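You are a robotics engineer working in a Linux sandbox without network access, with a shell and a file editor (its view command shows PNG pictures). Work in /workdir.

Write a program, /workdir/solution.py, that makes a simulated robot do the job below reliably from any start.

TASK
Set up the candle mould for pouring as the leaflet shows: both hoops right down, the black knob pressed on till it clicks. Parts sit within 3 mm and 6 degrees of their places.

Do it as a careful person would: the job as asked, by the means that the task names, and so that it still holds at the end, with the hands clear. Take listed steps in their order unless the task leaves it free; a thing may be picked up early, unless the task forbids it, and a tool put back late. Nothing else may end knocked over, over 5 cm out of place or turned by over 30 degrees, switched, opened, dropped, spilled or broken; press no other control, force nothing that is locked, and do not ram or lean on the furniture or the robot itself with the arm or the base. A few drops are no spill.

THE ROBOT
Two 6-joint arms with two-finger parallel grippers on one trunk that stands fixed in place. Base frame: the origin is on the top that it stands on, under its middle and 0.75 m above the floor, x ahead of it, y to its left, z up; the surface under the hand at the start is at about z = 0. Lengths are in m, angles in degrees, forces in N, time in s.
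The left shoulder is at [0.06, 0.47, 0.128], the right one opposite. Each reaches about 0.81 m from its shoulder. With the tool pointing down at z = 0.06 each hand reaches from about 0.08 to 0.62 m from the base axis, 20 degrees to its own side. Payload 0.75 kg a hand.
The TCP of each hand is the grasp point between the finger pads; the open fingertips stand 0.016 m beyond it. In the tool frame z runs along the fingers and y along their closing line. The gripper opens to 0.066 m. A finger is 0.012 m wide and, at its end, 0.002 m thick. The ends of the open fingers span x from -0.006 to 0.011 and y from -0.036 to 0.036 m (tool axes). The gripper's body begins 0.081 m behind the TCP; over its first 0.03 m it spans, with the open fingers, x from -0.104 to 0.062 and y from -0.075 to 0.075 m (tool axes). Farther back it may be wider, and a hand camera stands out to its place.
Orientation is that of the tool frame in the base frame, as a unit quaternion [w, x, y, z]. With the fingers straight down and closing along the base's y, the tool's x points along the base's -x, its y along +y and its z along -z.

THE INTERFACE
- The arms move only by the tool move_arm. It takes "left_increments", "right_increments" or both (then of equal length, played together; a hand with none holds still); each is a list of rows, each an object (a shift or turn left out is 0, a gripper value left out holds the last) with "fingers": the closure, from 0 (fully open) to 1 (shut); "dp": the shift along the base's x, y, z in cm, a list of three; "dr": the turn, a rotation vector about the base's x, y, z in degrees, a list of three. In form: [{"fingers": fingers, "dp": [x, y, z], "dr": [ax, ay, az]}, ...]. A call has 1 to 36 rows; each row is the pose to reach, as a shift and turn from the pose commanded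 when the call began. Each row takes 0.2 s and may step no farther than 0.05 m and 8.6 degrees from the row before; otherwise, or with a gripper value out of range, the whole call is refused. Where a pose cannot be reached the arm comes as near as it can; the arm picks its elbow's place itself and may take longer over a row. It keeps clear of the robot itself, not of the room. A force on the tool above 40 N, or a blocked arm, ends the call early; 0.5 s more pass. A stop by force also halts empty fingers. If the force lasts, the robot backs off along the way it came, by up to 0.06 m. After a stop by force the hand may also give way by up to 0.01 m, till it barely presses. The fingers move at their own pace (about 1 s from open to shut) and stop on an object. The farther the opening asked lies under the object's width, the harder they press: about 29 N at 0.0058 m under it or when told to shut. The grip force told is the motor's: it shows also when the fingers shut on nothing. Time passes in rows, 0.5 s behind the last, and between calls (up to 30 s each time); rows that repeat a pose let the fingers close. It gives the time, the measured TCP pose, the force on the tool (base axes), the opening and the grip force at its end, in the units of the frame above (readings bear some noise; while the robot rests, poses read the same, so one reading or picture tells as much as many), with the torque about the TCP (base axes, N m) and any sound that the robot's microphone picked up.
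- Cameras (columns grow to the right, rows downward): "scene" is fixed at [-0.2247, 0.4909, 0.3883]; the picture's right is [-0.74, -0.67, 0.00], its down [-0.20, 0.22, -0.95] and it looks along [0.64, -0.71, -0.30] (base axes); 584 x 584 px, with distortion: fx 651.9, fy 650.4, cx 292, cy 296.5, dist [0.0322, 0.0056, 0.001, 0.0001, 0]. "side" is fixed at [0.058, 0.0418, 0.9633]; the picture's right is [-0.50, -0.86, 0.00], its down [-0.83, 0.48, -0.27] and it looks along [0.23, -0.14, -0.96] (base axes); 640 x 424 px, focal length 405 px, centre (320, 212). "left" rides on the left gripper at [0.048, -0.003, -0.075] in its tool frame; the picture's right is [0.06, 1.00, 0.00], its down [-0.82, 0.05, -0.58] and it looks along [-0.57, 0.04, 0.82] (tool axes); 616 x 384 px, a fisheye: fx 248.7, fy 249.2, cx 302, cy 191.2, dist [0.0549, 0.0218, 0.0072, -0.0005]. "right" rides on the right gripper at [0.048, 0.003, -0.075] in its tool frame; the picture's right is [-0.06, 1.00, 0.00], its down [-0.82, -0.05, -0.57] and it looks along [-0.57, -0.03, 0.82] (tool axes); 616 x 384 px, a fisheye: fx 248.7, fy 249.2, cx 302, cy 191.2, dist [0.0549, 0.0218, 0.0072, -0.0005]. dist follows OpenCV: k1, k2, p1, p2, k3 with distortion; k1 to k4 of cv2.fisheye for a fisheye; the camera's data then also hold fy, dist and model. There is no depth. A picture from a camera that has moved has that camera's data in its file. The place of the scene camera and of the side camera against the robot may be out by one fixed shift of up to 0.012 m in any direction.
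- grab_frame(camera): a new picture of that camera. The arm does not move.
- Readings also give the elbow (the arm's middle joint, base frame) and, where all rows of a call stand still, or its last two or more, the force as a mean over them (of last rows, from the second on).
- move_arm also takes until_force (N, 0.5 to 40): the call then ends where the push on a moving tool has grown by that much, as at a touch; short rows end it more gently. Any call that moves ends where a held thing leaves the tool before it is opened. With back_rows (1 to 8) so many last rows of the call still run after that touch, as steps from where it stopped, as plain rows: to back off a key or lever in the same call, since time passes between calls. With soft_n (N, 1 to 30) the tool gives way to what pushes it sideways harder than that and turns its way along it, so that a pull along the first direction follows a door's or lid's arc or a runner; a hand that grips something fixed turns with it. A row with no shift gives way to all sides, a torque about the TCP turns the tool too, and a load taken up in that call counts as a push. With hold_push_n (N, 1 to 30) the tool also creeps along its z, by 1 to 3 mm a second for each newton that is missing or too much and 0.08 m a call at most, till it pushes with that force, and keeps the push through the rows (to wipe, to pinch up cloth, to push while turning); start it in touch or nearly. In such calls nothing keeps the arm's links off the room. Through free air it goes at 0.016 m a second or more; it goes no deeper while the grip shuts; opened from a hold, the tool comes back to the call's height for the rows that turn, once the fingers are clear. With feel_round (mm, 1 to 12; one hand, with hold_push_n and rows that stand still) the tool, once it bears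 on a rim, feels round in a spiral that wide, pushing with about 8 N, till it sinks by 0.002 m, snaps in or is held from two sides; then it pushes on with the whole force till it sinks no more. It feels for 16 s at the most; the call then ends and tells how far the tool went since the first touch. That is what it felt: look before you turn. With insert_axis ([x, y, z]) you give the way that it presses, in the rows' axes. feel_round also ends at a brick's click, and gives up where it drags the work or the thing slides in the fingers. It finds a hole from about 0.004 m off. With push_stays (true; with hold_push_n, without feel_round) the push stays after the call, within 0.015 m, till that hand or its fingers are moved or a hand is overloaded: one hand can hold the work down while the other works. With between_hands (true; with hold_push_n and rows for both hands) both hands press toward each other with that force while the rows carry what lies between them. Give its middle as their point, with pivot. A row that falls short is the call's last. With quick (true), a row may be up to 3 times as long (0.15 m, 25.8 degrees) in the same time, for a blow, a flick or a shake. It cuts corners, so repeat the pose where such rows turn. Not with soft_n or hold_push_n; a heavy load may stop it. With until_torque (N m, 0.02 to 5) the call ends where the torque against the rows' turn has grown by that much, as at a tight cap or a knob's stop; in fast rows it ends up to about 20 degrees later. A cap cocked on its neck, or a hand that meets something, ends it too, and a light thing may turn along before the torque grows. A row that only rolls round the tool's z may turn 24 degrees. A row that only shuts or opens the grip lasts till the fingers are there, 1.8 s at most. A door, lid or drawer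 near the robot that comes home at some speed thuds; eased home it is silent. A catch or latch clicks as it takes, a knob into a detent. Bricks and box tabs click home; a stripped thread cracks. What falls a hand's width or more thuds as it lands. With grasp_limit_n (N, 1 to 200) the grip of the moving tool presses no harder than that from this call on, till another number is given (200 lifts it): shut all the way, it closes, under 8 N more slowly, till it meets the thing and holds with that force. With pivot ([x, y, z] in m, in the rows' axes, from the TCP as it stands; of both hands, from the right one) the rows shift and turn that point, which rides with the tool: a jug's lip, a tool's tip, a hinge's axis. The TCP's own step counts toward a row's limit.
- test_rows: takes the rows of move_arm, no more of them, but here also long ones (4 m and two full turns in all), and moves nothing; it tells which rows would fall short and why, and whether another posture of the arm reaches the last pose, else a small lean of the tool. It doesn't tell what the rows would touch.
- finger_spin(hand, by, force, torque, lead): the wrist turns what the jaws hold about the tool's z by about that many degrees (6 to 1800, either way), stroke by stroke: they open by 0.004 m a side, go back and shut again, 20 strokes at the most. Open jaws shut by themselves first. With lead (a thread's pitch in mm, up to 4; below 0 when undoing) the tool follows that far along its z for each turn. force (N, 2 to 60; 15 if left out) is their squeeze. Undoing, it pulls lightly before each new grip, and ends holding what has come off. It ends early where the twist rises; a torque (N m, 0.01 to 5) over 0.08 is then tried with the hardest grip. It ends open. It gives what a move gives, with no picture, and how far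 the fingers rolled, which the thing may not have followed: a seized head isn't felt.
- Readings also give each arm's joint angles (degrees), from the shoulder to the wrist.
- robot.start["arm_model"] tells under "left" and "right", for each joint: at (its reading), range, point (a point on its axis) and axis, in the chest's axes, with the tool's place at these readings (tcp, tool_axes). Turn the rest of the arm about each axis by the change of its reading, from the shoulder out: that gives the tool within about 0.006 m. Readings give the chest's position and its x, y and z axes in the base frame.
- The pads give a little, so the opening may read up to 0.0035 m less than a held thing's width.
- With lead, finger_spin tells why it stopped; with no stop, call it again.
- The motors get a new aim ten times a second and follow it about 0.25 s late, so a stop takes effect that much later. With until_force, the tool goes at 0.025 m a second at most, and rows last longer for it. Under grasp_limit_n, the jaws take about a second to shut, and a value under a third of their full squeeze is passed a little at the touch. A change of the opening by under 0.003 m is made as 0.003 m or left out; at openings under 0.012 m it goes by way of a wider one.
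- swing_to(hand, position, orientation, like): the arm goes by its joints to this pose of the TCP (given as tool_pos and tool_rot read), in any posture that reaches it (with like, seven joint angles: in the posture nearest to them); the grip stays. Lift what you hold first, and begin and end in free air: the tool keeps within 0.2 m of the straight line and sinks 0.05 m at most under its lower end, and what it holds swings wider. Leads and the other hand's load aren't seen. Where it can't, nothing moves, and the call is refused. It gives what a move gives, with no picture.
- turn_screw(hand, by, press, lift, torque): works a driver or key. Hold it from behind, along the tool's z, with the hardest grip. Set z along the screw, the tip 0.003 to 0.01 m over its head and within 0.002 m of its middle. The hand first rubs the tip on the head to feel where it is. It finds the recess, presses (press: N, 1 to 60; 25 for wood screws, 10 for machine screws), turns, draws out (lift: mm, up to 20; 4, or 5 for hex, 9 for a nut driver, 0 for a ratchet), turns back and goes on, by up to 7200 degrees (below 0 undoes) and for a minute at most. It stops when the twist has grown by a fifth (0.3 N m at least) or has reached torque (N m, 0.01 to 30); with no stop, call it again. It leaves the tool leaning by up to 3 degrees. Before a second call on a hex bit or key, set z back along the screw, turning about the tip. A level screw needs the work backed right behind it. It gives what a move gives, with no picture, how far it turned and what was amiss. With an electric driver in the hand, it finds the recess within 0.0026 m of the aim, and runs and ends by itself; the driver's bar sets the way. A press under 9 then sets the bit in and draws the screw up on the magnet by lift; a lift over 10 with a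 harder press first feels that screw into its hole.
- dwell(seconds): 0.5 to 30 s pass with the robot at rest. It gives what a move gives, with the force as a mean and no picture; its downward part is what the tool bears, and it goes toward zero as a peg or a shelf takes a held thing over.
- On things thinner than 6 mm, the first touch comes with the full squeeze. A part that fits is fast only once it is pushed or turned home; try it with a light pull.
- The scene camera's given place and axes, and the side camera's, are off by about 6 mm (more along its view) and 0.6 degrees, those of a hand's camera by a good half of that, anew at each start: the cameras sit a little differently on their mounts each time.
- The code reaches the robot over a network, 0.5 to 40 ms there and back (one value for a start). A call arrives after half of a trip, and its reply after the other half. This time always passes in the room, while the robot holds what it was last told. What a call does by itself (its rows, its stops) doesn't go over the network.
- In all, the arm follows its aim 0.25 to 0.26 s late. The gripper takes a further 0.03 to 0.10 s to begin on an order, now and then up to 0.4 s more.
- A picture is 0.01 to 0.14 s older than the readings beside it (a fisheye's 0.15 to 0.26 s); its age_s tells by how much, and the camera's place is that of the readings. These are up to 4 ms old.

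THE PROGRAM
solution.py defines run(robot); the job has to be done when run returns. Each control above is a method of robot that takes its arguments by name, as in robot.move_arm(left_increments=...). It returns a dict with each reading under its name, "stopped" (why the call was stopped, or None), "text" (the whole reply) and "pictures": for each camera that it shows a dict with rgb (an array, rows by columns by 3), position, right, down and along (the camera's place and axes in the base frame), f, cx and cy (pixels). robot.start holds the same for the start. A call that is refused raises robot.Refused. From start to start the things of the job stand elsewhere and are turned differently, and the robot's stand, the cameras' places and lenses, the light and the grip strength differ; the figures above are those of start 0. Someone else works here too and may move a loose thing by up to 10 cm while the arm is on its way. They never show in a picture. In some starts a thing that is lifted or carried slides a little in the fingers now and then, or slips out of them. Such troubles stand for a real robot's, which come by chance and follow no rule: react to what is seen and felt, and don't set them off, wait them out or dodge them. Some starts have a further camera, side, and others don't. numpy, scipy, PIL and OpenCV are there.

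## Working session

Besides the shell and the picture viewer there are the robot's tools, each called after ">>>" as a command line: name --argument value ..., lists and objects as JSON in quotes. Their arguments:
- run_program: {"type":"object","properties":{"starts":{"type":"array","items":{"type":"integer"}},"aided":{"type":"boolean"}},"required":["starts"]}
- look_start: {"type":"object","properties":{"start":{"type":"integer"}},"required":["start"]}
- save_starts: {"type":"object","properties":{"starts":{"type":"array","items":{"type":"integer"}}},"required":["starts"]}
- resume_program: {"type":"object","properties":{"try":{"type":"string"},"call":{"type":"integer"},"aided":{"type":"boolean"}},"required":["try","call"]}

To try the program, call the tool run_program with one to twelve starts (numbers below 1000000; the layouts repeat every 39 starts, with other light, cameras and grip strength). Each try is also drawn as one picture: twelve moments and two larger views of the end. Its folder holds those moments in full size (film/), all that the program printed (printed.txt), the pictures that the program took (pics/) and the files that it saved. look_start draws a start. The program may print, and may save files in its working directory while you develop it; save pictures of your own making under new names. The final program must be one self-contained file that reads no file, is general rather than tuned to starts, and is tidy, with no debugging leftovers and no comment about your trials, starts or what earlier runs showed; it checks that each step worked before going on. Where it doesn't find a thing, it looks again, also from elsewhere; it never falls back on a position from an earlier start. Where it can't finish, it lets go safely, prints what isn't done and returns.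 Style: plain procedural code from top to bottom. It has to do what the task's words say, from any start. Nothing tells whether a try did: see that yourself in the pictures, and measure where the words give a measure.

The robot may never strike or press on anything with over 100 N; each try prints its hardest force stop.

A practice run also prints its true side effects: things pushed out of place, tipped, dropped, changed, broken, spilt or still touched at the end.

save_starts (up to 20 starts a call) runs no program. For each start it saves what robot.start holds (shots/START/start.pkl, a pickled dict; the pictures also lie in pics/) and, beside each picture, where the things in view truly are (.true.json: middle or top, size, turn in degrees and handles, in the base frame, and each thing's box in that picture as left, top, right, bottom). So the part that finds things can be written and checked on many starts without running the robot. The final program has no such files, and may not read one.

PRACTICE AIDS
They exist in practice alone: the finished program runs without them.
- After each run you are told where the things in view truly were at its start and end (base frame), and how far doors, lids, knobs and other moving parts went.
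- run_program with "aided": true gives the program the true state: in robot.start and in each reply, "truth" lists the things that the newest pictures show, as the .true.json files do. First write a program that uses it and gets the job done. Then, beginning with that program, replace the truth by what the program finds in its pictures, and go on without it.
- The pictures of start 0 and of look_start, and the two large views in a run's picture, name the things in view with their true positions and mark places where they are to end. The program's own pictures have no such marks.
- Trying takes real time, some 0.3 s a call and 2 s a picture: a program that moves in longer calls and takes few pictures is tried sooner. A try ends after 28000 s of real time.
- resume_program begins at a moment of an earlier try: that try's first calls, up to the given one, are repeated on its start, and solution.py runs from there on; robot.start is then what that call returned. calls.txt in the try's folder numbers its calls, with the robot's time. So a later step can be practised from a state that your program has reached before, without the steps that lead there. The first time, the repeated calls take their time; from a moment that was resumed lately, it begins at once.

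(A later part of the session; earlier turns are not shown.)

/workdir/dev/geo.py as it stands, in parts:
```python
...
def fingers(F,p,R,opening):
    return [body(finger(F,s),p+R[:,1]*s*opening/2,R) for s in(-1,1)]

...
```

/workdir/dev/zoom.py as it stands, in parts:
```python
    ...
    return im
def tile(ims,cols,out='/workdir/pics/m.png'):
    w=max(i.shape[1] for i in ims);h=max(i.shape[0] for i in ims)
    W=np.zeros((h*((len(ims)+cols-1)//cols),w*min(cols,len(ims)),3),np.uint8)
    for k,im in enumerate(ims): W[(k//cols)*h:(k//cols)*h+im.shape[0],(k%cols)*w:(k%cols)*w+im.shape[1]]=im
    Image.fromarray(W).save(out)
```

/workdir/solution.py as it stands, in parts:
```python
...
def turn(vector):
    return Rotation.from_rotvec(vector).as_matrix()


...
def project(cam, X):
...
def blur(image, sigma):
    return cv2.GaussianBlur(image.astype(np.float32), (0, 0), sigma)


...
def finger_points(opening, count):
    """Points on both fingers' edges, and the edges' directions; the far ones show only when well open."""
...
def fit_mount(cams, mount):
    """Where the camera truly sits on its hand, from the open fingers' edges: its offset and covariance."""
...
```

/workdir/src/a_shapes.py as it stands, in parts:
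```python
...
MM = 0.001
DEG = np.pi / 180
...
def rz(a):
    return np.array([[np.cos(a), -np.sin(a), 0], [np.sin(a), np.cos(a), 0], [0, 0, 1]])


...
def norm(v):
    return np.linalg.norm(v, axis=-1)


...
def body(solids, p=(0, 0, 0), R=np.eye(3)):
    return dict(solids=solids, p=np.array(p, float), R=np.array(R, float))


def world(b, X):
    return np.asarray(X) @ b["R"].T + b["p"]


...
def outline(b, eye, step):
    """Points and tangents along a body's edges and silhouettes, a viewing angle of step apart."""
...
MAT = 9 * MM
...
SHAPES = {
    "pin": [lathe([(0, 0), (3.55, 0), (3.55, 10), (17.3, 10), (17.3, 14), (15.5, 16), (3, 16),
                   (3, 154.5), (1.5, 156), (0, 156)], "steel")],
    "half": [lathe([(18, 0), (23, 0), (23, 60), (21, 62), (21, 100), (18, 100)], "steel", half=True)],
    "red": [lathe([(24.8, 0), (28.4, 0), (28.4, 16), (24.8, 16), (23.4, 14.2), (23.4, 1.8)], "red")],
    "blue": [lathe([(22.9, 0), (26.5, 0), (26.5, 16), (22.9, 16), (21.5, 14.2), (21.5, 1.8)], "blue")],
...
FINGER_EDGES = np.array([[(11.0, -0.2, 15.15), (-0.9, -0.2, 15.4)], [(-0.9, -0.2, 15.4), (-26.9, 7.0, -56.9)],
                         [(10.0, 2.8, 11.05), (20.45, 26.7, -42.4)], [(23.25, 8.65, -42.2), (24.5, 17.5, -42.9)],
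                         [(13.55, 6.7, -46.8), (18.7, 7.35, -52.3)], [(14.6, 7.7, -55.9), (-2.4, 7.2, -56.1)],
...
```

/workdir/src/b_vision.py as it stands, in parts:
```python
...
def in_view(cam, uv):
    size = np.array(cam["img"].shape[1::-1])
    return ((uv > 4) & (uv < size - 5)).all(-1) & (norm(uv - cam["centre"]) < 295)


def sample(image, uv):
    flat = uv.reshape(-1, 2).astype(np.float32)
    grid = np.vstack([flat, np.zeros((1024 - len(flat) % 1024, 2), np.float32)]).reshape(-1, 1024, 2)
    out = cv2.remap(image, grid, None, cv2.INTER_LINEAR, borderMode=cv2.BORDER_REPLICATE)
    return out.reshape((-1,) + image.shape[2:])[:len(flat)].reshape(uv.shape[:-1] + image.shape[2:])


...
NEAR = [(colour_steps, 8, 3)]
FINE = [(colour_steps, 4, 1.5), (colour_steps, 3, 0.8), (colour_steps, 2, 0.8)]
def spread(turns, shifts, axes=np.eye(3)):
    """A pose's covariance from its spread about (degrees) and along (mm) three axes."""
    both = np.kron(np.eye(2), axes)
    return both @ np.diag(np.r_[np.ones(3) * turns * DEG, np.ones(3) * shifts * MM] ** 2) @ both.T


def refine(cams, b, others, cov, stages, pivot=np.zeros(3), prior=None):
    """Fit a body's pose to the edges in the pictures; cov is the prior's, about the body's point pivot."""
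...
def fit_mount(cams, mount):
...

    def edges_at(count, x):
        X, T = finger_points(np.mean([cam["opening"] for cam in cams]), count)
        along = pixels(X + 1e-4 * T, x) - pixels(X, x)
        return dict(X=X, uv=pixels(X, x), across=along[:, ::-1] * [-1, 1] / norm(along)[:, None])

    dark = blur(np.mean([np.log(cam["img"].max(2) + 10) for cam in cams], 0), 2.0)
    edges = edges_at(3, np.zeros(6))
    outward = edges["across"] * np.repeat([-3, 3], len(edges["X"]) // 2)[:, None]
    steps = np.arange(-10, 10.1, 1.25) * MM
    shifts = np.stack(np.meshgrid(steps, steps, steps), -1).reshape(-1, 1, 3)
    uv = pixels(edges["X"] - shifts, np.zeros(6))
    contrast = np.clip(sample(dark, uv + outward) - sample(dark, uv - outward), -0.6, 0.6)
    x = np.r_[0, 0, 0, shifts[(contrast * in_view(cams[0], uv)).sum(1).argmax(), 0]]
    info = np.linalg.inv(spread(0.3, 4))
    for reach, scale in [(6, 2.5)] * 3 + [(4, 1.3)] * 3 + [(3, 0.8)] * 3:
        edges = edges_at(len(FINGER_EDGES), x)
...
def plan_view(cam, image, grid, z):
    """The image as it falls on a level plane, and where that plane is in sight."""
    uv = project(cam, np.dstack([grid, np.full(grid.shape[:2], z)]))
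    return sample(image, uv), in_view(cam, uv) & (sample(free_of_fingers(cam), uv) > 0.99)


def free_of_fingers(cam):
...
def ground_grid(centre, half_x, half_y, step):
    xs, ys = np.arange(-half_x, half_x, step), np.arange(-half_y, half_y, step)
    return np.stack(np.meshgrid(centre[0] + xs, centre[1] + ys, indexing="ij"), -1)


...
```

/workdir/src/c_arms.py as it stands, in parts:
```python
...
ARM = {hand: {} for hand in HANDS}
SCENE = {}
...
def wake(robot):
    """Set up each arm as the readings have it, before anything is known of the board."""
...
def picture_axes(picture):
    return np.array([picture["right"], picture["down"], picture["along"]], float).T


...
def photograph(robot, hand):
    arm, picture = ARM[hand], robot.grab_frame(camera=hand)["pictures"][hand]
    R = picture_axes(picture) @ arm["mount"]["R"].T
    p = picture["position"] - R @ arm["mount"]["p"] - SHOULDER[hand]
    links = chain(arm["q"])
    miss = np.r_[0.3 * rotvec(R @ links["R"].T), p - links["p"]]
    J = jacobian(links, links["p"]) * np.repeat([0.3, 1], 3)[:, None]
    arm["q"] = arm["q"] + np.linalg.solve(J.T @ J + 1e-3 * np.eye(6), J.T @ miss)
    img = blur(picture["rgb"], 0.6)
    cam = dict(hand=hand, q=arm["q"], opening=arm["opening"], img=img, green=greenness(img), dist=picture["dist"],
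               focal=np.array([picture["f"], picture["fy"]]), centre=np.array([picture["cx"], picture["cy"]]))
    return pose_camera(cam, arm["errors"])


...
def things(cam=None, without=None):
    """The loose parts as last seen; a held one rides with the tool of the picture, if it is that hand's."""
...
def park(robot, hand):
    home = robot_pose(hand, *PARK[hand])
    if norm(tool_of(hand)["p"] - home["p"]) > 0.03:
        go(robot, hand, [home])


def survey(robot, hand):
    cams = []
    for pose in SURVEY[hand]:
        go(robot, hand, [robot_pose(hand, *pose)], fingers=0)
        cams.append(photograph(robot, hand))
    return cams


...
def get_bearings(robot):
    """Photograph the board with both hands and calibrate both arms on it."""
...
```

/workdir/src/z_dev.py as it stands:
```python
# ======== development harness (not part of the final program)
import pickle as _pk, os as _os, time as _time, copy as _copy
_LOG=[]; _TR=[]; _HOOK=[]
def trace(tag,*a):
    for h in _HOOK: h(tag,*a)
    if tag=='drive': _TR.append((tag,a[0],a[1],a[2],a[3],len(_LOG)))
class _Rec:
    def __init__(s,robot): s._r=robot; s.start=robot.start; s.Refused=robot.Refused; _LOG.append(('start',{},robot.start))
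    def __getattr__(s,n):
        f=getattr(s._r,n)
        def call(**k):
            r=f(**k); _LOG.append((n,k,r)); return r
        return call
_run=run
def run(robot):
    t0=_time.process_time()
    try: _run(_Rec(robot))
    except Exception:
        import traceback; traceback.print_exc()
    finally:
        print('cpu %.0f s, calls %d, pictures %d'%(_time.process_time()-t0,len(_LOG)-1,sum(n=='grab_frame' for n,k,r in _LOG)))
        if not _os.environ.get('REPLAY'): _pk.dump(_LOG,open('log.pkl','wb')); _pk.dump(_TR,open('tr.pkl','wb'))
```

>>> run_program --starts '[0,14,22,25]'

```text
start 0: the program ran to its end; ended at 56 s after 23 calls; force stops 0; side effects: none; picture: runs/009_start0/film.png
truly, at the start (base frame, m): wick pin middle [0.486, -0.127, 0.087], turned 5.0 degrees; mould half middle [0.293, 0.003, 0.059], turned -43.0 degrees; mould half middle [0.254, 0.129, 0.059], turned -46.0 degrees; large hoop middle [0.222, -0.214, 0.017], turned 58.0 degrees; small hoop middle [0.319, -0.229, 0.017], turned 71.0 degrees; pouring collar middle [0.499, -0.246, 0.023], turned 115.0 degrees; centring bar middle [0.448, -0.342, 0.016], turned -111.0 degrees; wick knob middle [0.396, 0.182, 0.02], turned 13.0 degrees; mould base middle [0.365, -0.115, 0.022], turned -90.0 degrees; mould kit board middle [0.385, -0.115, 0.011], turned -90.0 degrees; mould leaflet middle [0.669, -0.105, 0.133], turned -91.0 degrees
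truly, at the end (base frame, m): wick pin middle [0.486, -0.127, 0.087], turned 5.0 degrees; mould half middle [0.293, 0.003, 0.059], turned -43.0 degrees; mould half middle [0.254, 0.129, 0.059], turned -46.0 degrees; large hoop middle [0.222, -0.214, 0.017], turned 58.0 degrees; small hoop middle [0.319, -0.229, 0.017], turned 71.0 degrees; pouring collar middle [0.499, -0.246, 0.023], turned 115.0 degrees; centring bar middle [0.448, -0.342, 0.016], turned -111.0 degrees; wick knob middle [0.396, 0.182, 0.02], turned 13.0 degrees; tea towel middle [0.422, 0.5, 0.003], its own corners [[0.536, 0.667, 0.001], [0.531, 0.665, 0.003], [0.532, 0.658, 0.004], [0.532, 0.654, 0.006]], 26% lying open
left 3 [-0.2, 0.4, 0.3, 0.6, -1.4, -1.4, -308.6, 584.8, 123.2, -0.2, -0.2, -0.3, 1.9, -0.2, -9.2]
right 2 [1.0, 0.6, 0.5, -2.8, -0.7, 0.6, -304.1, -353.0, 116.6, -0.2, 0.2, 0.3, 2.2, 2.0, -11.4]
cpu 1 s, calls 23, pictures 10

start 14: the program ran to its end; ended at 52 s after 23 calls; force stops 0; side effects: none; picture: runs/009_start14/film.png
truly, at the start (base frame, m): wick pin middle [0.307, 0.041, 0.02], turned -119.0 degrees; mould half middle [0.277, 0.103, 0.059], turned -87.0 degrees; mould half middle [0.248, -0.105, 0.059], turned 140.0 degrees; large hoop middle [0.232, -0.221, 0.017], turned 19.0 degrees; small hoop middle [0.321, -0.289, 0.017], turned -96.0 degrees; pouring collar middle [0.522, -0.224, 0.023], turned 72.0 degrees; centring bar middle [0.429, -0.433, 0.016], turned -26.0 degrees; wick knob middle [0.413, 0.201, 0.02], turned 61.0 degrees; tea towel middle [0.422, 0.5, 0.003], its own corners [[0.536, 0.667, 0.001], [0.531, 0.665, 0.003], [0.532, 0.658, 0.004], [0.532, 0.654, 0.006]], 26% lying open; mould base middle [0.365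, -0.115, 0.022], turned -90.0 degrees; mould kit board middle [0.385, -0.115, 0.011], turned -90.0 degrees
truly, at the end (base frame, m): wick pin middle [0.307, 0.041, 0.02], turned -119.0 degrees; mould half middle [0.277, 0.103, 0.059], turned -87.0 degrees; mould half middle [0.248, -0.105, 0.059], turned 140.0 degrees; large hoop middle [0.232, -0.221, 0.017], turned 19.0 degrees; small hoop middle [0.321, -0.289, 0.017], turned -96.0 degrees; pouring collar middle [0.522, -0.224, 0.023], turned 72.0 degrees; centring bar middle [0.429, -0.433, 0.016], turned -26.0 degrees; wick knob middle [0.413, 0.201, 0.02], turned 61.0 degrees; tea towel middle [0.422, 0.5, 0.003], its own corners [[0.536, 0.667, 0.001], [0.531, 0.665, 0.003], [0.532, 0.658, 0.004], [0.532, 0.654, 0.006]], 26% lying open
left 4 [0.7, 0.0, 0.1, -2.4, -0.3, -3.5, -305.8, 585.6, 129.6, -0.1, -0.0, 0.8, 3.7, 6.0, -1.4]
right 6 [0.6, 0.1, 0.8, -2.0, -0.1, 1.7, -301.9, -348.0, 128.1, -0.3, -0.2, -1.6, 6.9, -5.9, -8.3]
cpu 1 s, calls 23, pictures 10

start 22: the program ran to its end; ended at 55 s after 23 calls; force stops 0; side effects: none; picture: runs/009_start22/film.png
truly, at the start (base frame, m): wick pin middle [0.544, 0.019, 0.051], turned -93.0 degrees; mould half middle [0.263, -0.045, 0.059], turned 28.0 degrees; mould half middle [0.243, 0.042, 0.059], turned 73.0 degrees; large hoop middle [0.243, -0.197, 0.017], turned 145.0 degrees; small hoop middle [0.273, -0.314, 0.017], turned -19.0 degrees; pouring collar middle [0.486, -0.113, 0.023], turned -61.0 degrees; centring bar middle [0.457, -0.415, 0.016], turned -83.0 degrees; wick knob middle [0.361, 0.168, 0.02], turned -149.0 degrees; mould base middle [0.365, -0.115, 0.022], turned -90.0 degrees; mould kit board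 middle [0.385, -0.115, 0.011], turned -90.0 degrees; mould leaflet middle [0.67, -0.115, 0.133], turned -90.0 degrees
truly, at the end (base frame, m): wick pin middle [0.544, 0.019, 0.051], turned -93.0 degrees; mould half middle [0.263, -0.045, 0.059], turned 28.0 degrees; mould half middle [0.243, 0.042, 0.059], turned 73.0 degrees; large hoop middle [0.243, -0.197, 0.017], turned 145.0 degrees; small hoop middle [0.273, -0.314, 0.017], turned -19.0 degrees; pouring collar middle [0.486, -0.113, 0.023], turned -61.0 degrees; centring bar middle [0.457, -0.415, 0.016], turned -83.0 degrees; wick knob middle [0.361, 0.168, 0.02], turned -149.0 degrees; tea towel middle [0.421, 0.5, 0.003], its own corners [[0.536, 0.667, 0.001], [0.531, 0.665, 0.003], [0.532, 0.659, 0.004], [0.532, 0.654, 0.006]], 26% lying open
left 4 [1.4, 0.8, -0.9, -2.6, 1.0, -1.4, -304.1, 587.5, 123.9, -0.0, -0.2, 0.1, 5.3, -2.7, -9.6]
right 6 [-0.2, -0.1, 0.3, -0.1, 1.0, -2.9, -302.0, -351.5, 129.4, 0.2, -0.0, -0.2, 1.4, -0.3, -1.2]
cpu 2 s, calls 23, pictures 10

start 25: the program ran to its end; ended at 53 s after 23 calls; force stops 0; side effects: none; picture: runs/009_start25/film.png
truly, at the start (base frame, m): wick pin middle [0.343, -0.005, 0.087], turned -47.0 degrees; mould half middle [0.201, -0.109, 0.059], turned 64.0 degrees; mould half middle [0.204, -0.018, 0.059], turned -133.0 degrees; large hoop middle [0.203, -0.233, 0.017], turned -98.0 degrees; small hoop middle [0.221, -0.333, 0.017], turned -164.0 degrees; pouring collar middle [0.446, -0.138, 0.023], turned -112.0 degrees; centring bar middle [0.329, -0.349, 0.02], turned -148.0 degrees; wick knob middle [0.351, 0.176, 0.02], turned 123.0 degrees; tea towel middle [0.371, 0.5, 0.003], its own corners [[0.486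, 0.667, 0.001], [0.481, 0.665, 0.003], [0.482, 0.659, 0.004], [0.482, 0.654, 0.006]], 26% lying open; mould base middle [0.315, -0.115, 0.022], turned -90.0 degrees; mould kit board middle [0.335, -0.115, 0.011], turned -90.0 degrees
truly, at the end (base frame, m): wick pin middle [0.343, -0.005, 0.087], turned -47.0 degrees; mould half middle [0.201, -0.109, 0.059], turned 64.0 degrees; mould half middle [0.204, -0.018, 0.059], turned -133.0 degrees; large hoop middle [0.203, -0.233, 0.017], turned -98.0 degrees; small hoop middle [0.221, -0.333, 0.017], turned -164.0 degrees; pouring collar middle [0.446, -0.138, 0.023], turned -112.0 degrees; centring bar middle [0.329, -0.349, 0.02], turned -148.0 degrees; wick knob middle [0.351, 0.176, 0.02], turned 123.0 degrees; tea towel middle [0.371, 0.5, 0.003], its own corners [[0.486, 0.667, 0.001], [0.481, 0.665, 0.003], [0.482, 0.659, 0.004], [0.482, 0.654, 0.006]], 26% lying open; mould base middle [0.315, -0.115, 0.022], turned -90.0 degrees
left 4 [-0.4, 0.1, 0.3, 0.3, 0.4, 1.8, -249.5, 583.2, 129.9, -0.1, -0.0, 0.9, 1.1, 4.1, -2.8]
right 6 [0.0, 0.2, 0.7, 1.3, -0.2, -1.8, -248.1, -359.4, 122.7, 0.0, 0.0, 0.1, 2.0, 2.7, -9.8]
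cpu 2 s, calls 23, pictures 10
```

```bash
cd /workdir; python3 - <<'E'
import re
s=open('src/c_arms.py').read()
a=s.index('    R = picture_axes(picture) @ arm["mount"]["R"].T'); b=s.index('    img = blur(picture["rgb"], 0.6)')
s=s[:a]+s[b:]
open('src/c_arms.py','w').write(s)
E
cat > dev/rp.py <<'E'
import pickle,sys,os,numpy as np,cv2,importlib.util
from PIL import Image
np.set_printoptions(precision=2,suppress=True,linewidth=200)
os.environ['REPLAY']='1'
def load(path='/workdir/solution.py'):
    sp=importlib.util.spec_from_file_location('sol',path); m=importlib.util.module_from_spec(sp); sp.loader.exec_module(m); return m
class End(BaseException): pass
class Fake:
    Refused=type('Refused',(Exception,),{})
    def __init__(s,run): s.L=pickle.load(open(f'/workdir/runs/{run}/log.pkl','rb')); s.start=s.L[0][2]; s.i=0
    def __getattr__(s,n):
        def call(**k):
            s.i+=1
            if s.i>=len(s.L) or s.L[s.i][0]!=n: print('replay ends at',s.i,n); raise End()
            return s.L[s.i][2]
        return call
def draw(cam,sets,s=2,box=None,gamma=0.8,text=''):
    x0,y0,x1,y1=box or (0,0,616,384)
    im=(255*(np.clip(cam['img'][y0:y1,x0:x1],0,255)/255.)**gamma).astype(np.uint8)
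    im=cv2.resize(im,None,fx=s,fy=s,interpolation=cv2.INTER_CUBIC)
    for uv,col in sets:
        for u,v in uv:
            if abs(u)<2000 and abs(v)<2000: cv2.circle(im,(int(((u-x0+.5)*s-.5)*16),int(((v-y0+.5)*s-.5)*16)),10,col,-1,cv2.LINE_AA,4)
    cv2.putText(im,text,(4,14),0,.5,(255,255,0),1,cv2.LINE_AA)
    return im
def tile(ims,cols,out='/workdir/pics/m.png'):
    w=max(i.shape[1] for i in ims);h=max(i.shape[0] for i in ims)
    W=np.zeros((h*((len(ims)+cols-1)//cols),w*min(cols,len(ims)),3),np.uint8)
    for k,im in enumerate(ims): W[(k//cols)*h:(k//cols)*h+im.shape[0],(k%cols)*w:(k%cols)*w+im.shape[1]]=im if im.ndim==3 else im[...,None]
    Image.fromarray(W).save(out)
E
cat > build.sh <<'E'
#!/bin/bash
cd /workdir; cat src/[a-w]_*.py src/${1:-x_run}.py src/z_dev.py > solution.py
E
chmod +x build.sh; ./build.sh x_survey; cat > dev/t8.py <<'E'
from rp import *
S=load(); ims=[]
for run in('009_start0','009_start14'):
    F=Fake(run); S.wake(F)
    S.park(F,'left'); cams=S.survey(F,'right')
    x,cov=S.fit_mount(cams,S.ARM['right']['mount']); print(x*1e3)
    m=S.ARM['right']['mount']; X=S.finger_points(cams[0]['opening'],7)[0]; print([c['opening'] for c in cams])
    for c in cams[:3]:
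        ims.append(draw(c,[(S.project(dict(c,R=S.turn(x[:3])@m['R'],p=m['p']+x[3:]),X),(255,0,255)),(S.project(dict(c,**m),X),(0,255,255))],1))
tile(ims,3)
E
cd dev; python3 t8.py
```

```text
[ -1.25   3.     6.42   2.27   2.26 -11.41]
[0.0661, 0.0661, 0.0661, 0.0661, 0.0661, 0.0661]
[  4.17  -8.29 -22.69   7.19  -5.07  -8.23]
[0.0661, 0.0661, 0.0661, 0.0661, 0.0661, 0.0661]
```

View /workdir/pics/m.png

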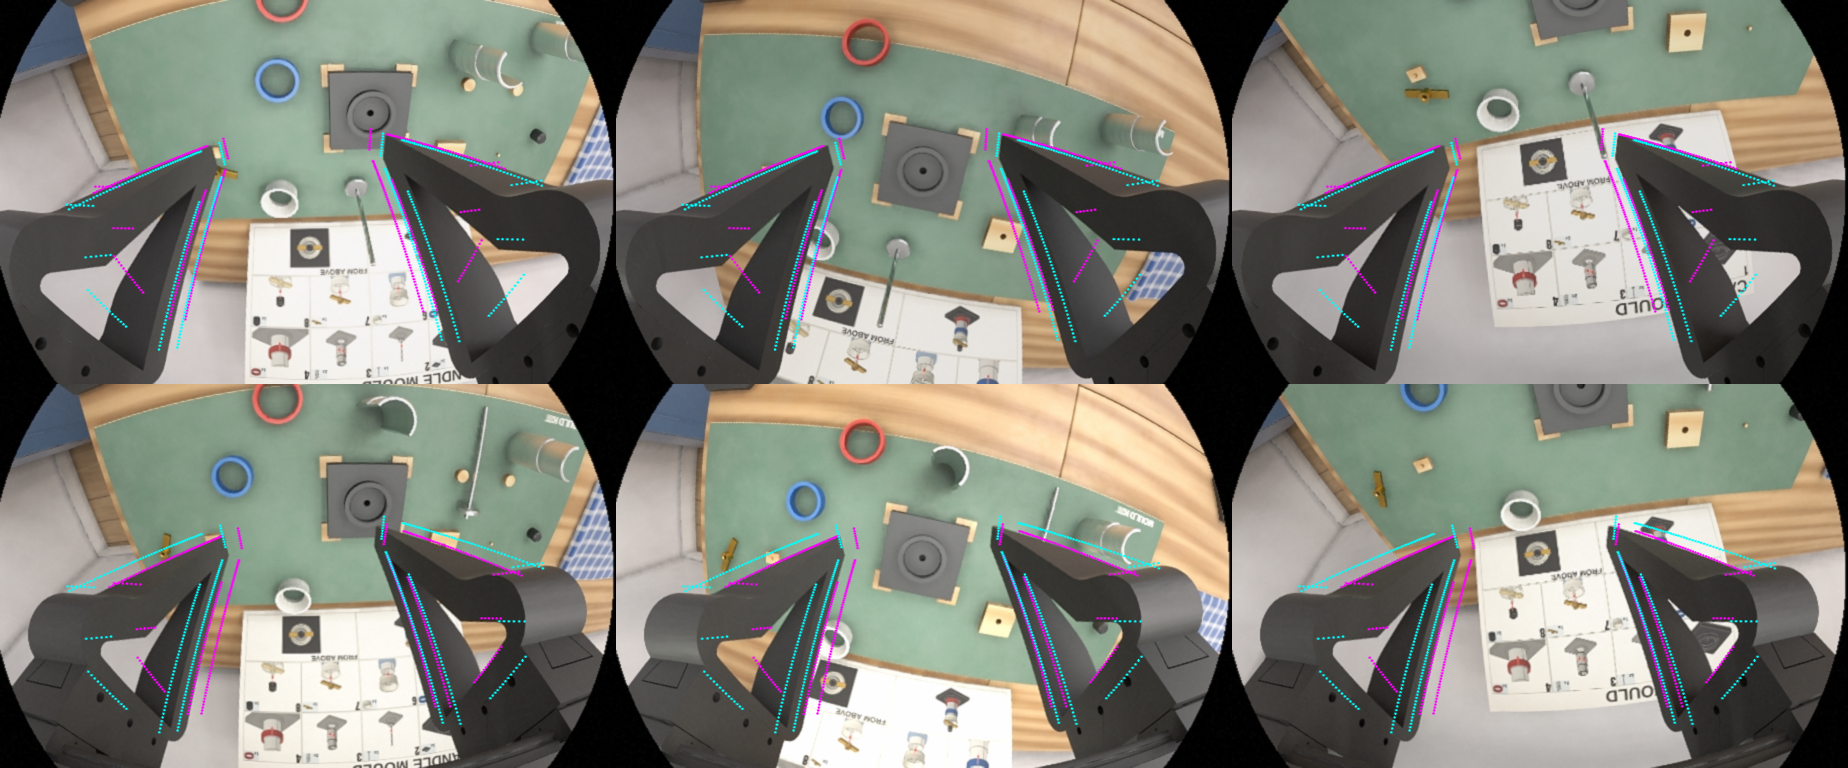

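```bash
cd /workdir; sed -i 's/\[(10.0, 2.8, 11.05), (20.45, 26.7, -42.4)\]/[(20.45, 26.7, -42.4), (10.0, 2.8, 11.05)]/' src/a_shapes.py; sed -i 's/np.repeat(\[-3, 3\]/np.repeat([3, -3]/' src/b_vision.py; ./build.sh x_survey; cd dev; python3 t8.py; cat > t9.py <<'E'
from rp import *
S=load()
for run in sys.argv[1:]:
    S._HOOK[:]=[lambda tag,*a: print(f'{a[1]["fit"]:.2f}/{a[1]["support"]:.0f}/{a[2]:.1f}',end=' ') if tag=='register' else 0]
    S.run(Fake(run))
E
python3 t9.py 009_start{0,14,22,25}
```

```text
[-1.94  1.69  1.89 -2.99  0.79  5.97]
[0.0661, 0.0661, 0.0661, 0.0661, 0.0661, 0.0661]
[-6.96  0.32  6.54  5.6   0.91 -5.11]
[0.0661, 0.0661, 0.0661, 0.0661, 0.0661, 0.0661]
0.73/665/17.9 0.72/638/1.9 0.76/590/0.7 0.74/393/0.7 0.78/500/0.7 0.77/401/0.7 0.73/590/17.9 0.75/389/1.9 0.79/317/1.2 0.77/466/0.7 left 4 [-0.3, 0.0, 0.1, 0.7, -1.0, -1.6, -307.0, 584.9, 128.5, -0.1, -0.1, -0.3, -1.0, -0.3, 0.0]
right 6 [0.9, -0.2, 0.3, -3.0, 0.1, 0.8, -302.9, -351.7, 127.8, -0.1, 0.1, 0.1, -3.0, 0.8, 5.9]
cpu 2 s, calls 23, pictures 10
0.74/653/17.9 0.71/596/1.9 0.76/603/0.8 0.76/470/0.7 0.77/492/0.7 0.75/437/0.7 0.74/593/17.9 0.70/446/0.9 0.77/416/1.0 0.75/336/0.9 left 4 [0.8, 0.1, -0.0, -2.4, -0.3, -2.2, -306.8, 587.3, 130.5, -0.2, -0.0, -0.4, 3.9, 2.2, -1.6]
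right 6 [0.6, 0.2, 0.4, -2.2, 0.2, -0.2, -303.7, -352.5, 130.2, -0.4, 0.0, 0.3, 5.6, 0.8, -5.1]
cpu 1 s, calls 47, pictures 20
0.65/581/17.9 0.62/532/1.9 0.65/393/0.8 0.68/530/0.7 0.66/377/0.6 0.70/413/0.7 0.71/568/17.9 0.71/426/0.9 0.70/353/1.0 0.72/325/0.9 left 4 [1.1, -0.1, -0.0, -2.8, 1.0, -1.6, -301.7, 586.9, 129.5, -0.1, -0.1, 0.1, 2.0, -2.4, -0.6]
right 6 [-0.1, -0.1, 0.2, -0.2, 1.1, -3.2, -301.3, -352.9, 128.8, 0.2, -0.1, 0.2, 1.4, 1.1, -1.4]
cpu 1 s, calls 71, pictures 30
0.73/639/17.9 0.69/575/1.8 0.68/543/0.8 0.67/459/0.7 0.71/365/0.7 0.70/306/0.7 0.64/529/17.9 0.64/366/1.9 0.66/419/0.8 0.74/215/0.8 left 4 [-0.3, -0.2, 0.6, 0.3, 0.3, 3.0, -249.6, 584.4, 130.8, -0.1, 0.0, -0.1, 0.5, 0.3, -1.3]
right 6 [-0.5, -0.0, 0.2, 1.2, 0.8, -2.1, -251.0, -355.4, 128.8, -0.1, 0.0, -0.0, -1.5, 2.1, 1.3]
cpu 1 s, calls 95, pictures 40
```

View /workdir/pics/m.png

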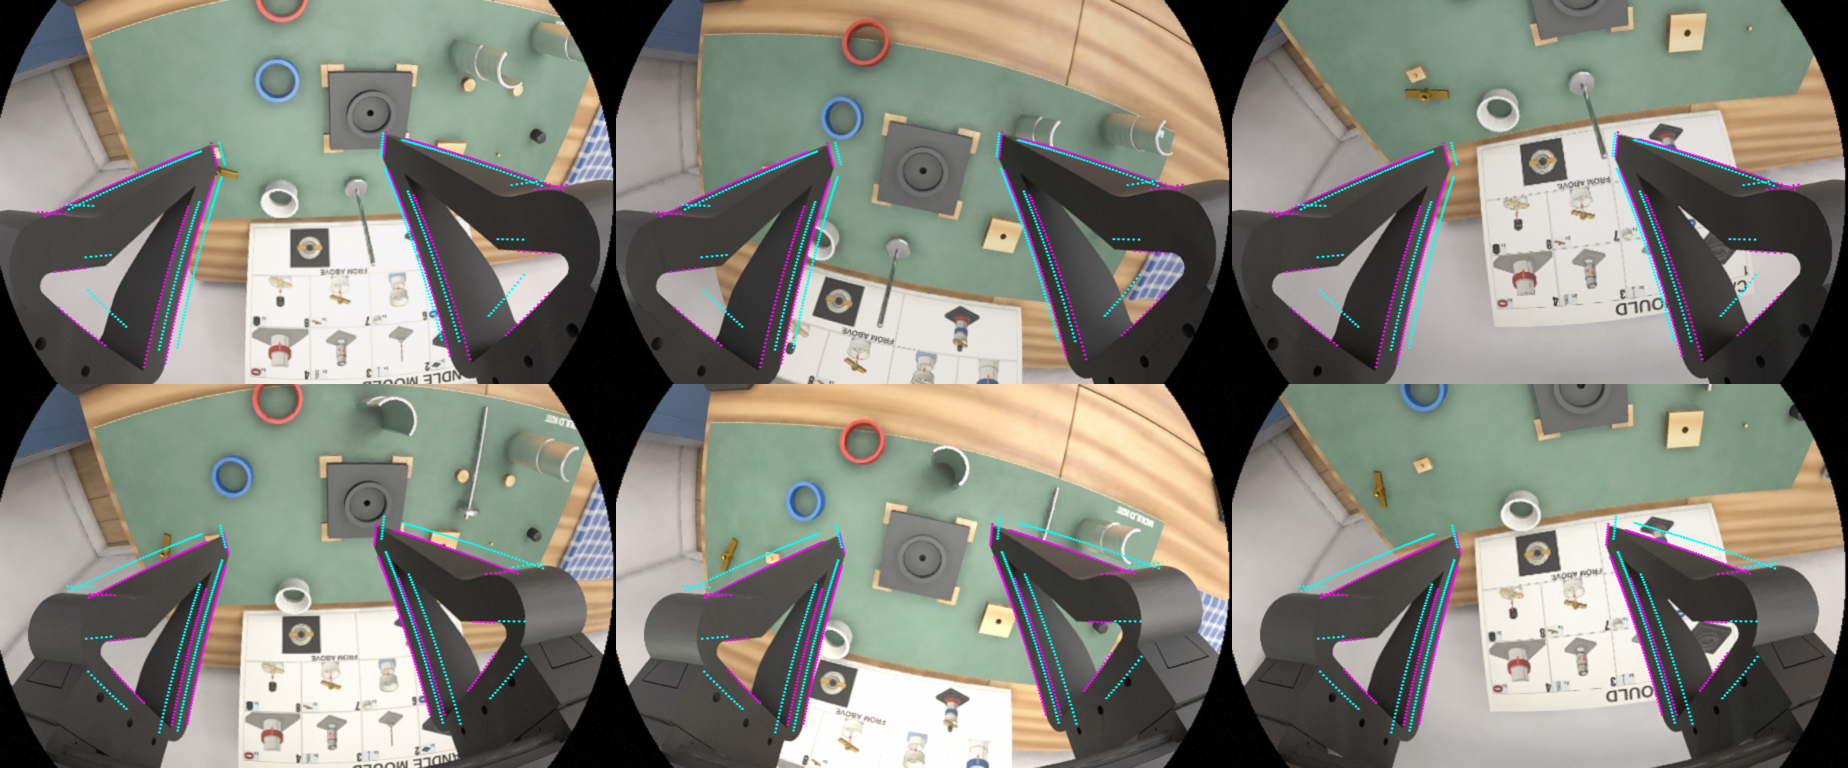

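```bash
cd /workdir; cat > src/d_find.py <<'E'
# ---------------------------------------------------------------- finding the parts

KINDS = {"pin": "pin", "first half": "half", "second half": "half", "large hoop": "red", "small hoop": "blue",
         "collar": "collar", "bar": "bar", "knob": "knob"}
MAT_COLOUR = np.array([0.80, 1.08, 0.87])
CELL = 1.5 * MM


def ramp(value, low, high):
    return np.clip((value - low) / (high - low), 0, 1).astype(np.float32)


def likeness(cam, kind):
    """How much each pixel looks like a part of this kind, with the mat as the standard of colour."""
    if "looks" not in cam:
        mat = cam["img"][cam["green"] > 0.9]
        img = cam["img"] * MAT_COLOUR / (np.median(mat, axis=0) if len(mat) > 500 else 110 * MAT_COLOUR)
        r, g, b = img.transpose(2, 0, 1) + 0.02
        light, tint = img.mean(2).astype(np.float32), np.ptp(img, axis=2) / (img.max(2) + 0.05)
        grey = ramp(tint, 0.3, 0.15)
        ridge = cv2.morphologyEx(light, cv2.MORPH_TOPHAT, np.ones((13, 13))) / (light + 0.1)
        cam["looks"] = dict(red=ramp(1 - np.maximum(g, b) / r, 0.3, 0.45),
                            blue=ramp(np.minimum(1 - r / b, 2 * (1 - g / b)), 0.2, 0.4),
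                            collar=grey * ramp(light, 0.9, 1.4),
                            bar=ramp(1 - b / g, 0.3, 0.5) * ramp(g / r, 0.55, 0.68) * ramp(g / r, 1.05, 0.95),
                            knob=ramp(light, 0.85, 0.6) * (1 - cam["green"]),
                            half=grey * ramp(ridge, 0.08, 0.3),
                            pin=grey * (1 - cam["green"]) * ramp(light, 0.6, 0.9))
    return cam["looks"][kind]


def stencil(kind, yaw):
    """What a standing part covers from above, less a margin round it, and the height of that outline."""
    x, y = (ground_grid((0, 0), 43.5 * MM, 43.5 * MM + CELL, CELL)[:59, :59] / MM @ rz(yaw)[:2, :2]).transpose(2, 0, 1)
    r = np.hypot(x, y)
    if kind == "bar":
        inside, around, z = (abs(x) < 32) & (abs(y) < 5), (abs(x) < 42) & (abs(y) > 11) & (abs(y) < 17), 17
    elif kind == "half":
        inside, z = (abs(r - 19.5) < 1.6) & (x > 0), 109
        around = ((abs(abs(r - 19.5) - 5.5) < 1.5) & (x > 0)) | ((abs(r - 19.5) < 1.6) & (x < -3))
    else:
        low, high, z = dict(red=(23, 29, 21), blue=(21, 27, 21), collar=(21, 29, 33), knob=(0, 9, 22), pin=(5, 15, 24))[kind]
        inside, around = (r >= low) & (r < high), ((r > high + 5) & (r < high + 11)) | (r < low - 10)
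    return (inside / inside.sum() - around / around.sum()).astype(np.float32), z * MM


def candidates(cams, kind, count):
    """The places and yaws where the pictures best agree with the part's stencil."""
    grid = ground_grid((0.02, 0), 0.27, 0.48, CELL)
    yaws = np.arange(0, 360 if kind == "half" else 180 if kind == "bar" else 1, 12) * DEG
    total, seen = 0, 0
    for cam in cams:
        view, sight = plan_view(cam, likeness(cam, kind), grid, stencil(kind, 0)[1])
        weight = sight * ramp(norm(grid - cam["p"][:2]) / cam["p"][2], 1.5, 0.5)
        total, seen = total + view * weight, seen + weight
    merged = (total / (seen + 0.1)).astype(np.float32)
    scores = np.array([cv2.filter2D(merged, -1, stencil(kind, yaw)[0]) for yaw in yaws])
    best, found = scores.max(0), []
    trace("plan", kind, merged, best)
    for _ in range(count):
        cell = np.unravel_index(best.argmax(), best.shape)
        found.append((best[cell], body(SHAPES[kind], np.r_[grid[cell], MAT], rz(yaws[scores[:, cell[0], cell[1]].argmax()]))))
        best[norm(grid - grid[cell]) < 0.025] = -1
    return found


def surroundings(cam=None, without=None):
    return [SCENE["board"], SCENE["base"]] + things(cam, without)


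def watching(cams, point, count=3):
    """The pictures that show a point best: near it, and clear of the fingers."""
    def merit(cam):
        uv = project(cam, point + 0.02 * np.array([(1, 0, 0), (-1, 0, 0), (0, 1, 0), (0, -1, 0), (0, 0, 0)]))
        return (in_view(cam, uv) * sample(free_of_fingers(cam), uv)).mean() / norm(point - cam["p"]) ** 2
    return [cam for cam in sorted(cams, key=merit, reverse=True)[:count] if merit(cam) > 0]


def fit_standing(cams, part, name=None):
    tilt, lift = (6, 4) if part["solids"] is SHAPES["bar"] else (0.05, 0.2)
    cams = watching(cams, world(part, part["solids"][0]["mid"]))
    return refine(cams, part, surroundings(None, name), spread([tilt, tilt, 10], [3, 3, lift]), NEAR + FINE)


E
./build.sh x_survey; cat > dev/t10.py <<'E'
from rp import *
import json,time
S=load(); ims=[]
NAME={'pin':'wick pin','half':'mould half','red':'large hoop','blue':'small hoop','collar':'pouring collar','bar':'centring bar','knob':'wick knob'}
def truth(n):
    T=[]
    for f in sorted(os.listdir(f'/workdir/shots/{n%39}/pics')):
        if f.endswith('.true.json'):
            for t in json.load(open(f'/workdir/shots/{n%39}/pics/'+f))['things']:
                if not any(u['name']==t['name'] and u['centre']==t['centre'] for u in T): T.append(t)
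    b=np.array([t['centre'] for t in T if t['name']=='mould base'][0])*[1,1,0]
    return [dict(t,p=np.array(t['centre'])-b-(0.0115*S.rz(np.radians(t['yaw']))[:,0] if t['name']=='mould half' else 0)) for t in T]
if __name__=='__main__':
  for run in sys.argv[1:]:
    F=Fake(run); S.wake(F); cams=S.get_bearings(F); T=truth(int(run.split('start')[1]))
    m=cams[0]['img'][cams[0]['green']>.9]; print(run,np.median(m,0),np.median(m,0)/np.median(m,0).mean())
    S._HOOK[:]=[lambda tag,*a: ims.append((np.clip(a[1],0,1)*255).astype(np.uint8)[::-1,::-1]) if tag=='plan' and run==sys.argv[1] else 0]
    for kind in NAME:
        out=''
        for sc,b in S.candidates(cams,kind,4 if kind=='half' else 3):
            f=S.fit_standing(cams,b); t=min((t for t in T if t['name']==NAME[kind]),key=lambda t:S.norm(t['p'][:2]-f['p'][:2]))
            d=(f['p']-t['p'])[:2]*1e3
            out+=f" | {sc:.2f} fit {f['fit']:.2f}/{f['support']:.0f} "+(f"{d[0]:.1f},{d[1]:.1f}" if S.norm(d)<15 else 'FALSE')+(f" yaw {(np.degrees(np.arctan2(f['R'][1,0],f['R'][0,0]))-t['yaw']+90)%180-90:.1f}" if kind in('half','bar') and S.norm(d)<15 else '')
        print(f'{kind:7}',out)
  tile(ims,3)
E
cd dev; time python3 t10.py 009_start{0,14,22,25}
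```

```text
009_start0 [124.89 151.56 130.23] [0.92 1.12 0.96]
pin      | 0.93 fit 0.56/273 0.4,-0.3 | 0.58 fit 0.19/73 FALSE | 0.56 fit 0.12/47 FALSE
half     | 0.78 fit 0.56/330 -0.4,-0.1 yaw 0.3 | 0.69 fit 0.52/240 0.4,0.3 yaw -0.5 | 0.48 fit 0.21/54 FALSE | 0.44 fit 0.17/67 FALSE
red      | 0.83 fit 0.55/250 -0.3,-0.1 | 0.13 fit 0.08/38 FALSE | 0.12 fit 0.09/37 FALSE
blue     | 0.87 fit 0.56/266 0.2,-0.6 | 0.30 fit 0.21/63 FALSE | 0.28 fit 0.18/48 FALSE
collar   | 0.74 fit 0.55/232 -0.4,-0.2 | 0.27 fit 0.13/50 FALSE | 0.27 fit 0.16/66 FALSE
bar      | 0.91 fit 0.56/146 -1.1,0.3 yaw -1.2 | 0.57 fit 0.25/70 FALSE | 0.56 fit 0.27/60 FALSE
knob     | 0.90 fit 0.56/74 0.9,0.4 | 0.80 fit 0.18/10 FALSE | 0.57 fit 0.15/15 FALSE
009_start14 [113.95 139.7  117.  ] [0.92 1.13 0.95]
pin      | 0.57 fit 0.18/67 FALSE | 0.52 fit 0.15/60 FALSE | 0.49 fit 0.17/63 FALSE
half     | 0.70 fit 0.46/269 -0.8,0.8 yaw 0.4 | 0.67 fit 0.47/241 0.4,-0.1 yaw -1.0 | 0.42 fit 0.15/55 FALSE | 0.39 fit 0.17/50 FALSE
red      | 0.79 fit 0.58/251 -0.0,0.1 | 0.10 fit 0.08/36 FALSE | 0.10 fit 0.06/24 FALSE
blue     | 0.90 fit 0.63/271 0.3,0.1 | 0.32 fit 0.20/67 FALSE | 0.28 fit 0.16/53 FALSE
collar   | 0.60 fit 0.58/230 0.1,-0.1 | 0.28 fit 0.13/51 FALSE | 0.25 fit 0.20/69 FALSE
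bar      | 0.90 fit 0.64/124 2.1,-1.8 yaw -0.4 | 0.58 fit 0.26/51 FALSE | 0.55 fit 0.25/52 FALSE
knob     | 0.93 fit 0.71/94 -0.0,0.9 | 0.76 fit 0.19/8 FALSE | 0.60 fit 0.27/33 FALSE
009_start22 [129.74 159.16 137.09] [0.91 1.12 0.97]
pin      | 0.59 fit 0.14/49 FALSE | 0.55 fit 0.07/31 FALSE | 0.44 fit 0.13/55 FALSE
half     | 0.78 fit 0.44/244 0.4,0.5 yaw -0.3 | 0.57 fit 0.44/224 0.0,0.2 yaw -5.9 | 0.43 fit 0.16/51 FALSE | 0.40 fit 0.16/58 FALSE
red      | 0.75 fit 0.48/228 -0.3,0.7 | 0.10 fit 0.07/33 FALSE | 0.10 fit 0.05/20 FALSE
blue     | 0.90 fit 0.50/233 -0.4,0.4 | 0.32 fit 0.19/60 FALSE | 0.30 fit 0.15/42 FALSE
collar   | 0.78 fit 0.41/192 0.1,-0.1 | 0.27 fit 0.14/59 FALSE | 0.26 fit 0.09/37 FALSE
bar      | 0.90 fit 0.50/107 -0.8,-0.0 yaw 0.4 | 0.57 fit 0.25/51 FALSE | 0.55 fit 0.22/49 FALSE
knob     | 0.85 fit 0.63/86 0.1,0.8 | 0.74 fit 0.16/10 FALSE | 0.65 fit 0.20/19 FALSE
009_start25 [121.77 151.1  129.97] [0.91 1.13 0.97]
pin      | 0.92 fit 0.49/245 0.4,-0.5 | 0.48 fit 0.14/54 FALSE | 0.48 fit 0.08/40 FALSE
half     | 0.67 fit 0.45/182 0.2,-0.7 yaw -1.7 | 0.55 fit 0.25/43 FALSE | 0.47 fit 0.38/202 0.4,-0.1 yaw -0.0 | 0.41 fit 0.16/55 FALSE
red      | 0.80 fit 0.63/263 0.4,0.1 | 0.12 fit 0.07/29 FALSE | 0.10 fit 0.10/33 FALSE
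blue     | 0.93 fit 0.58/263 0.3,0.1 | 0.35 fit 0.18/58 FALSE | 0.34 fit 0.19/62 FALSE
collar   | 0.81 fit 0.57/284 -0.1,-0.2 | 0.29 fit 0.11/52 FALSE | 0.25 fit 0.13/56 FALSE
bar      | 0.77 fit 0.63/179 1.0,-0.2 yaw -0.5 | 0.50 fit 0.22/64 FALSE | 0.48 fit 0.20/50 FALSE
knob     | 0.89 fit 0.53/73 0.8,0.9 | 0.82 fit 0.16/10 FALSE | 0.63 fit 0.16/16 FALSE
real	0m18.414s
user	0m19.109s
sys	0m0.787s
```

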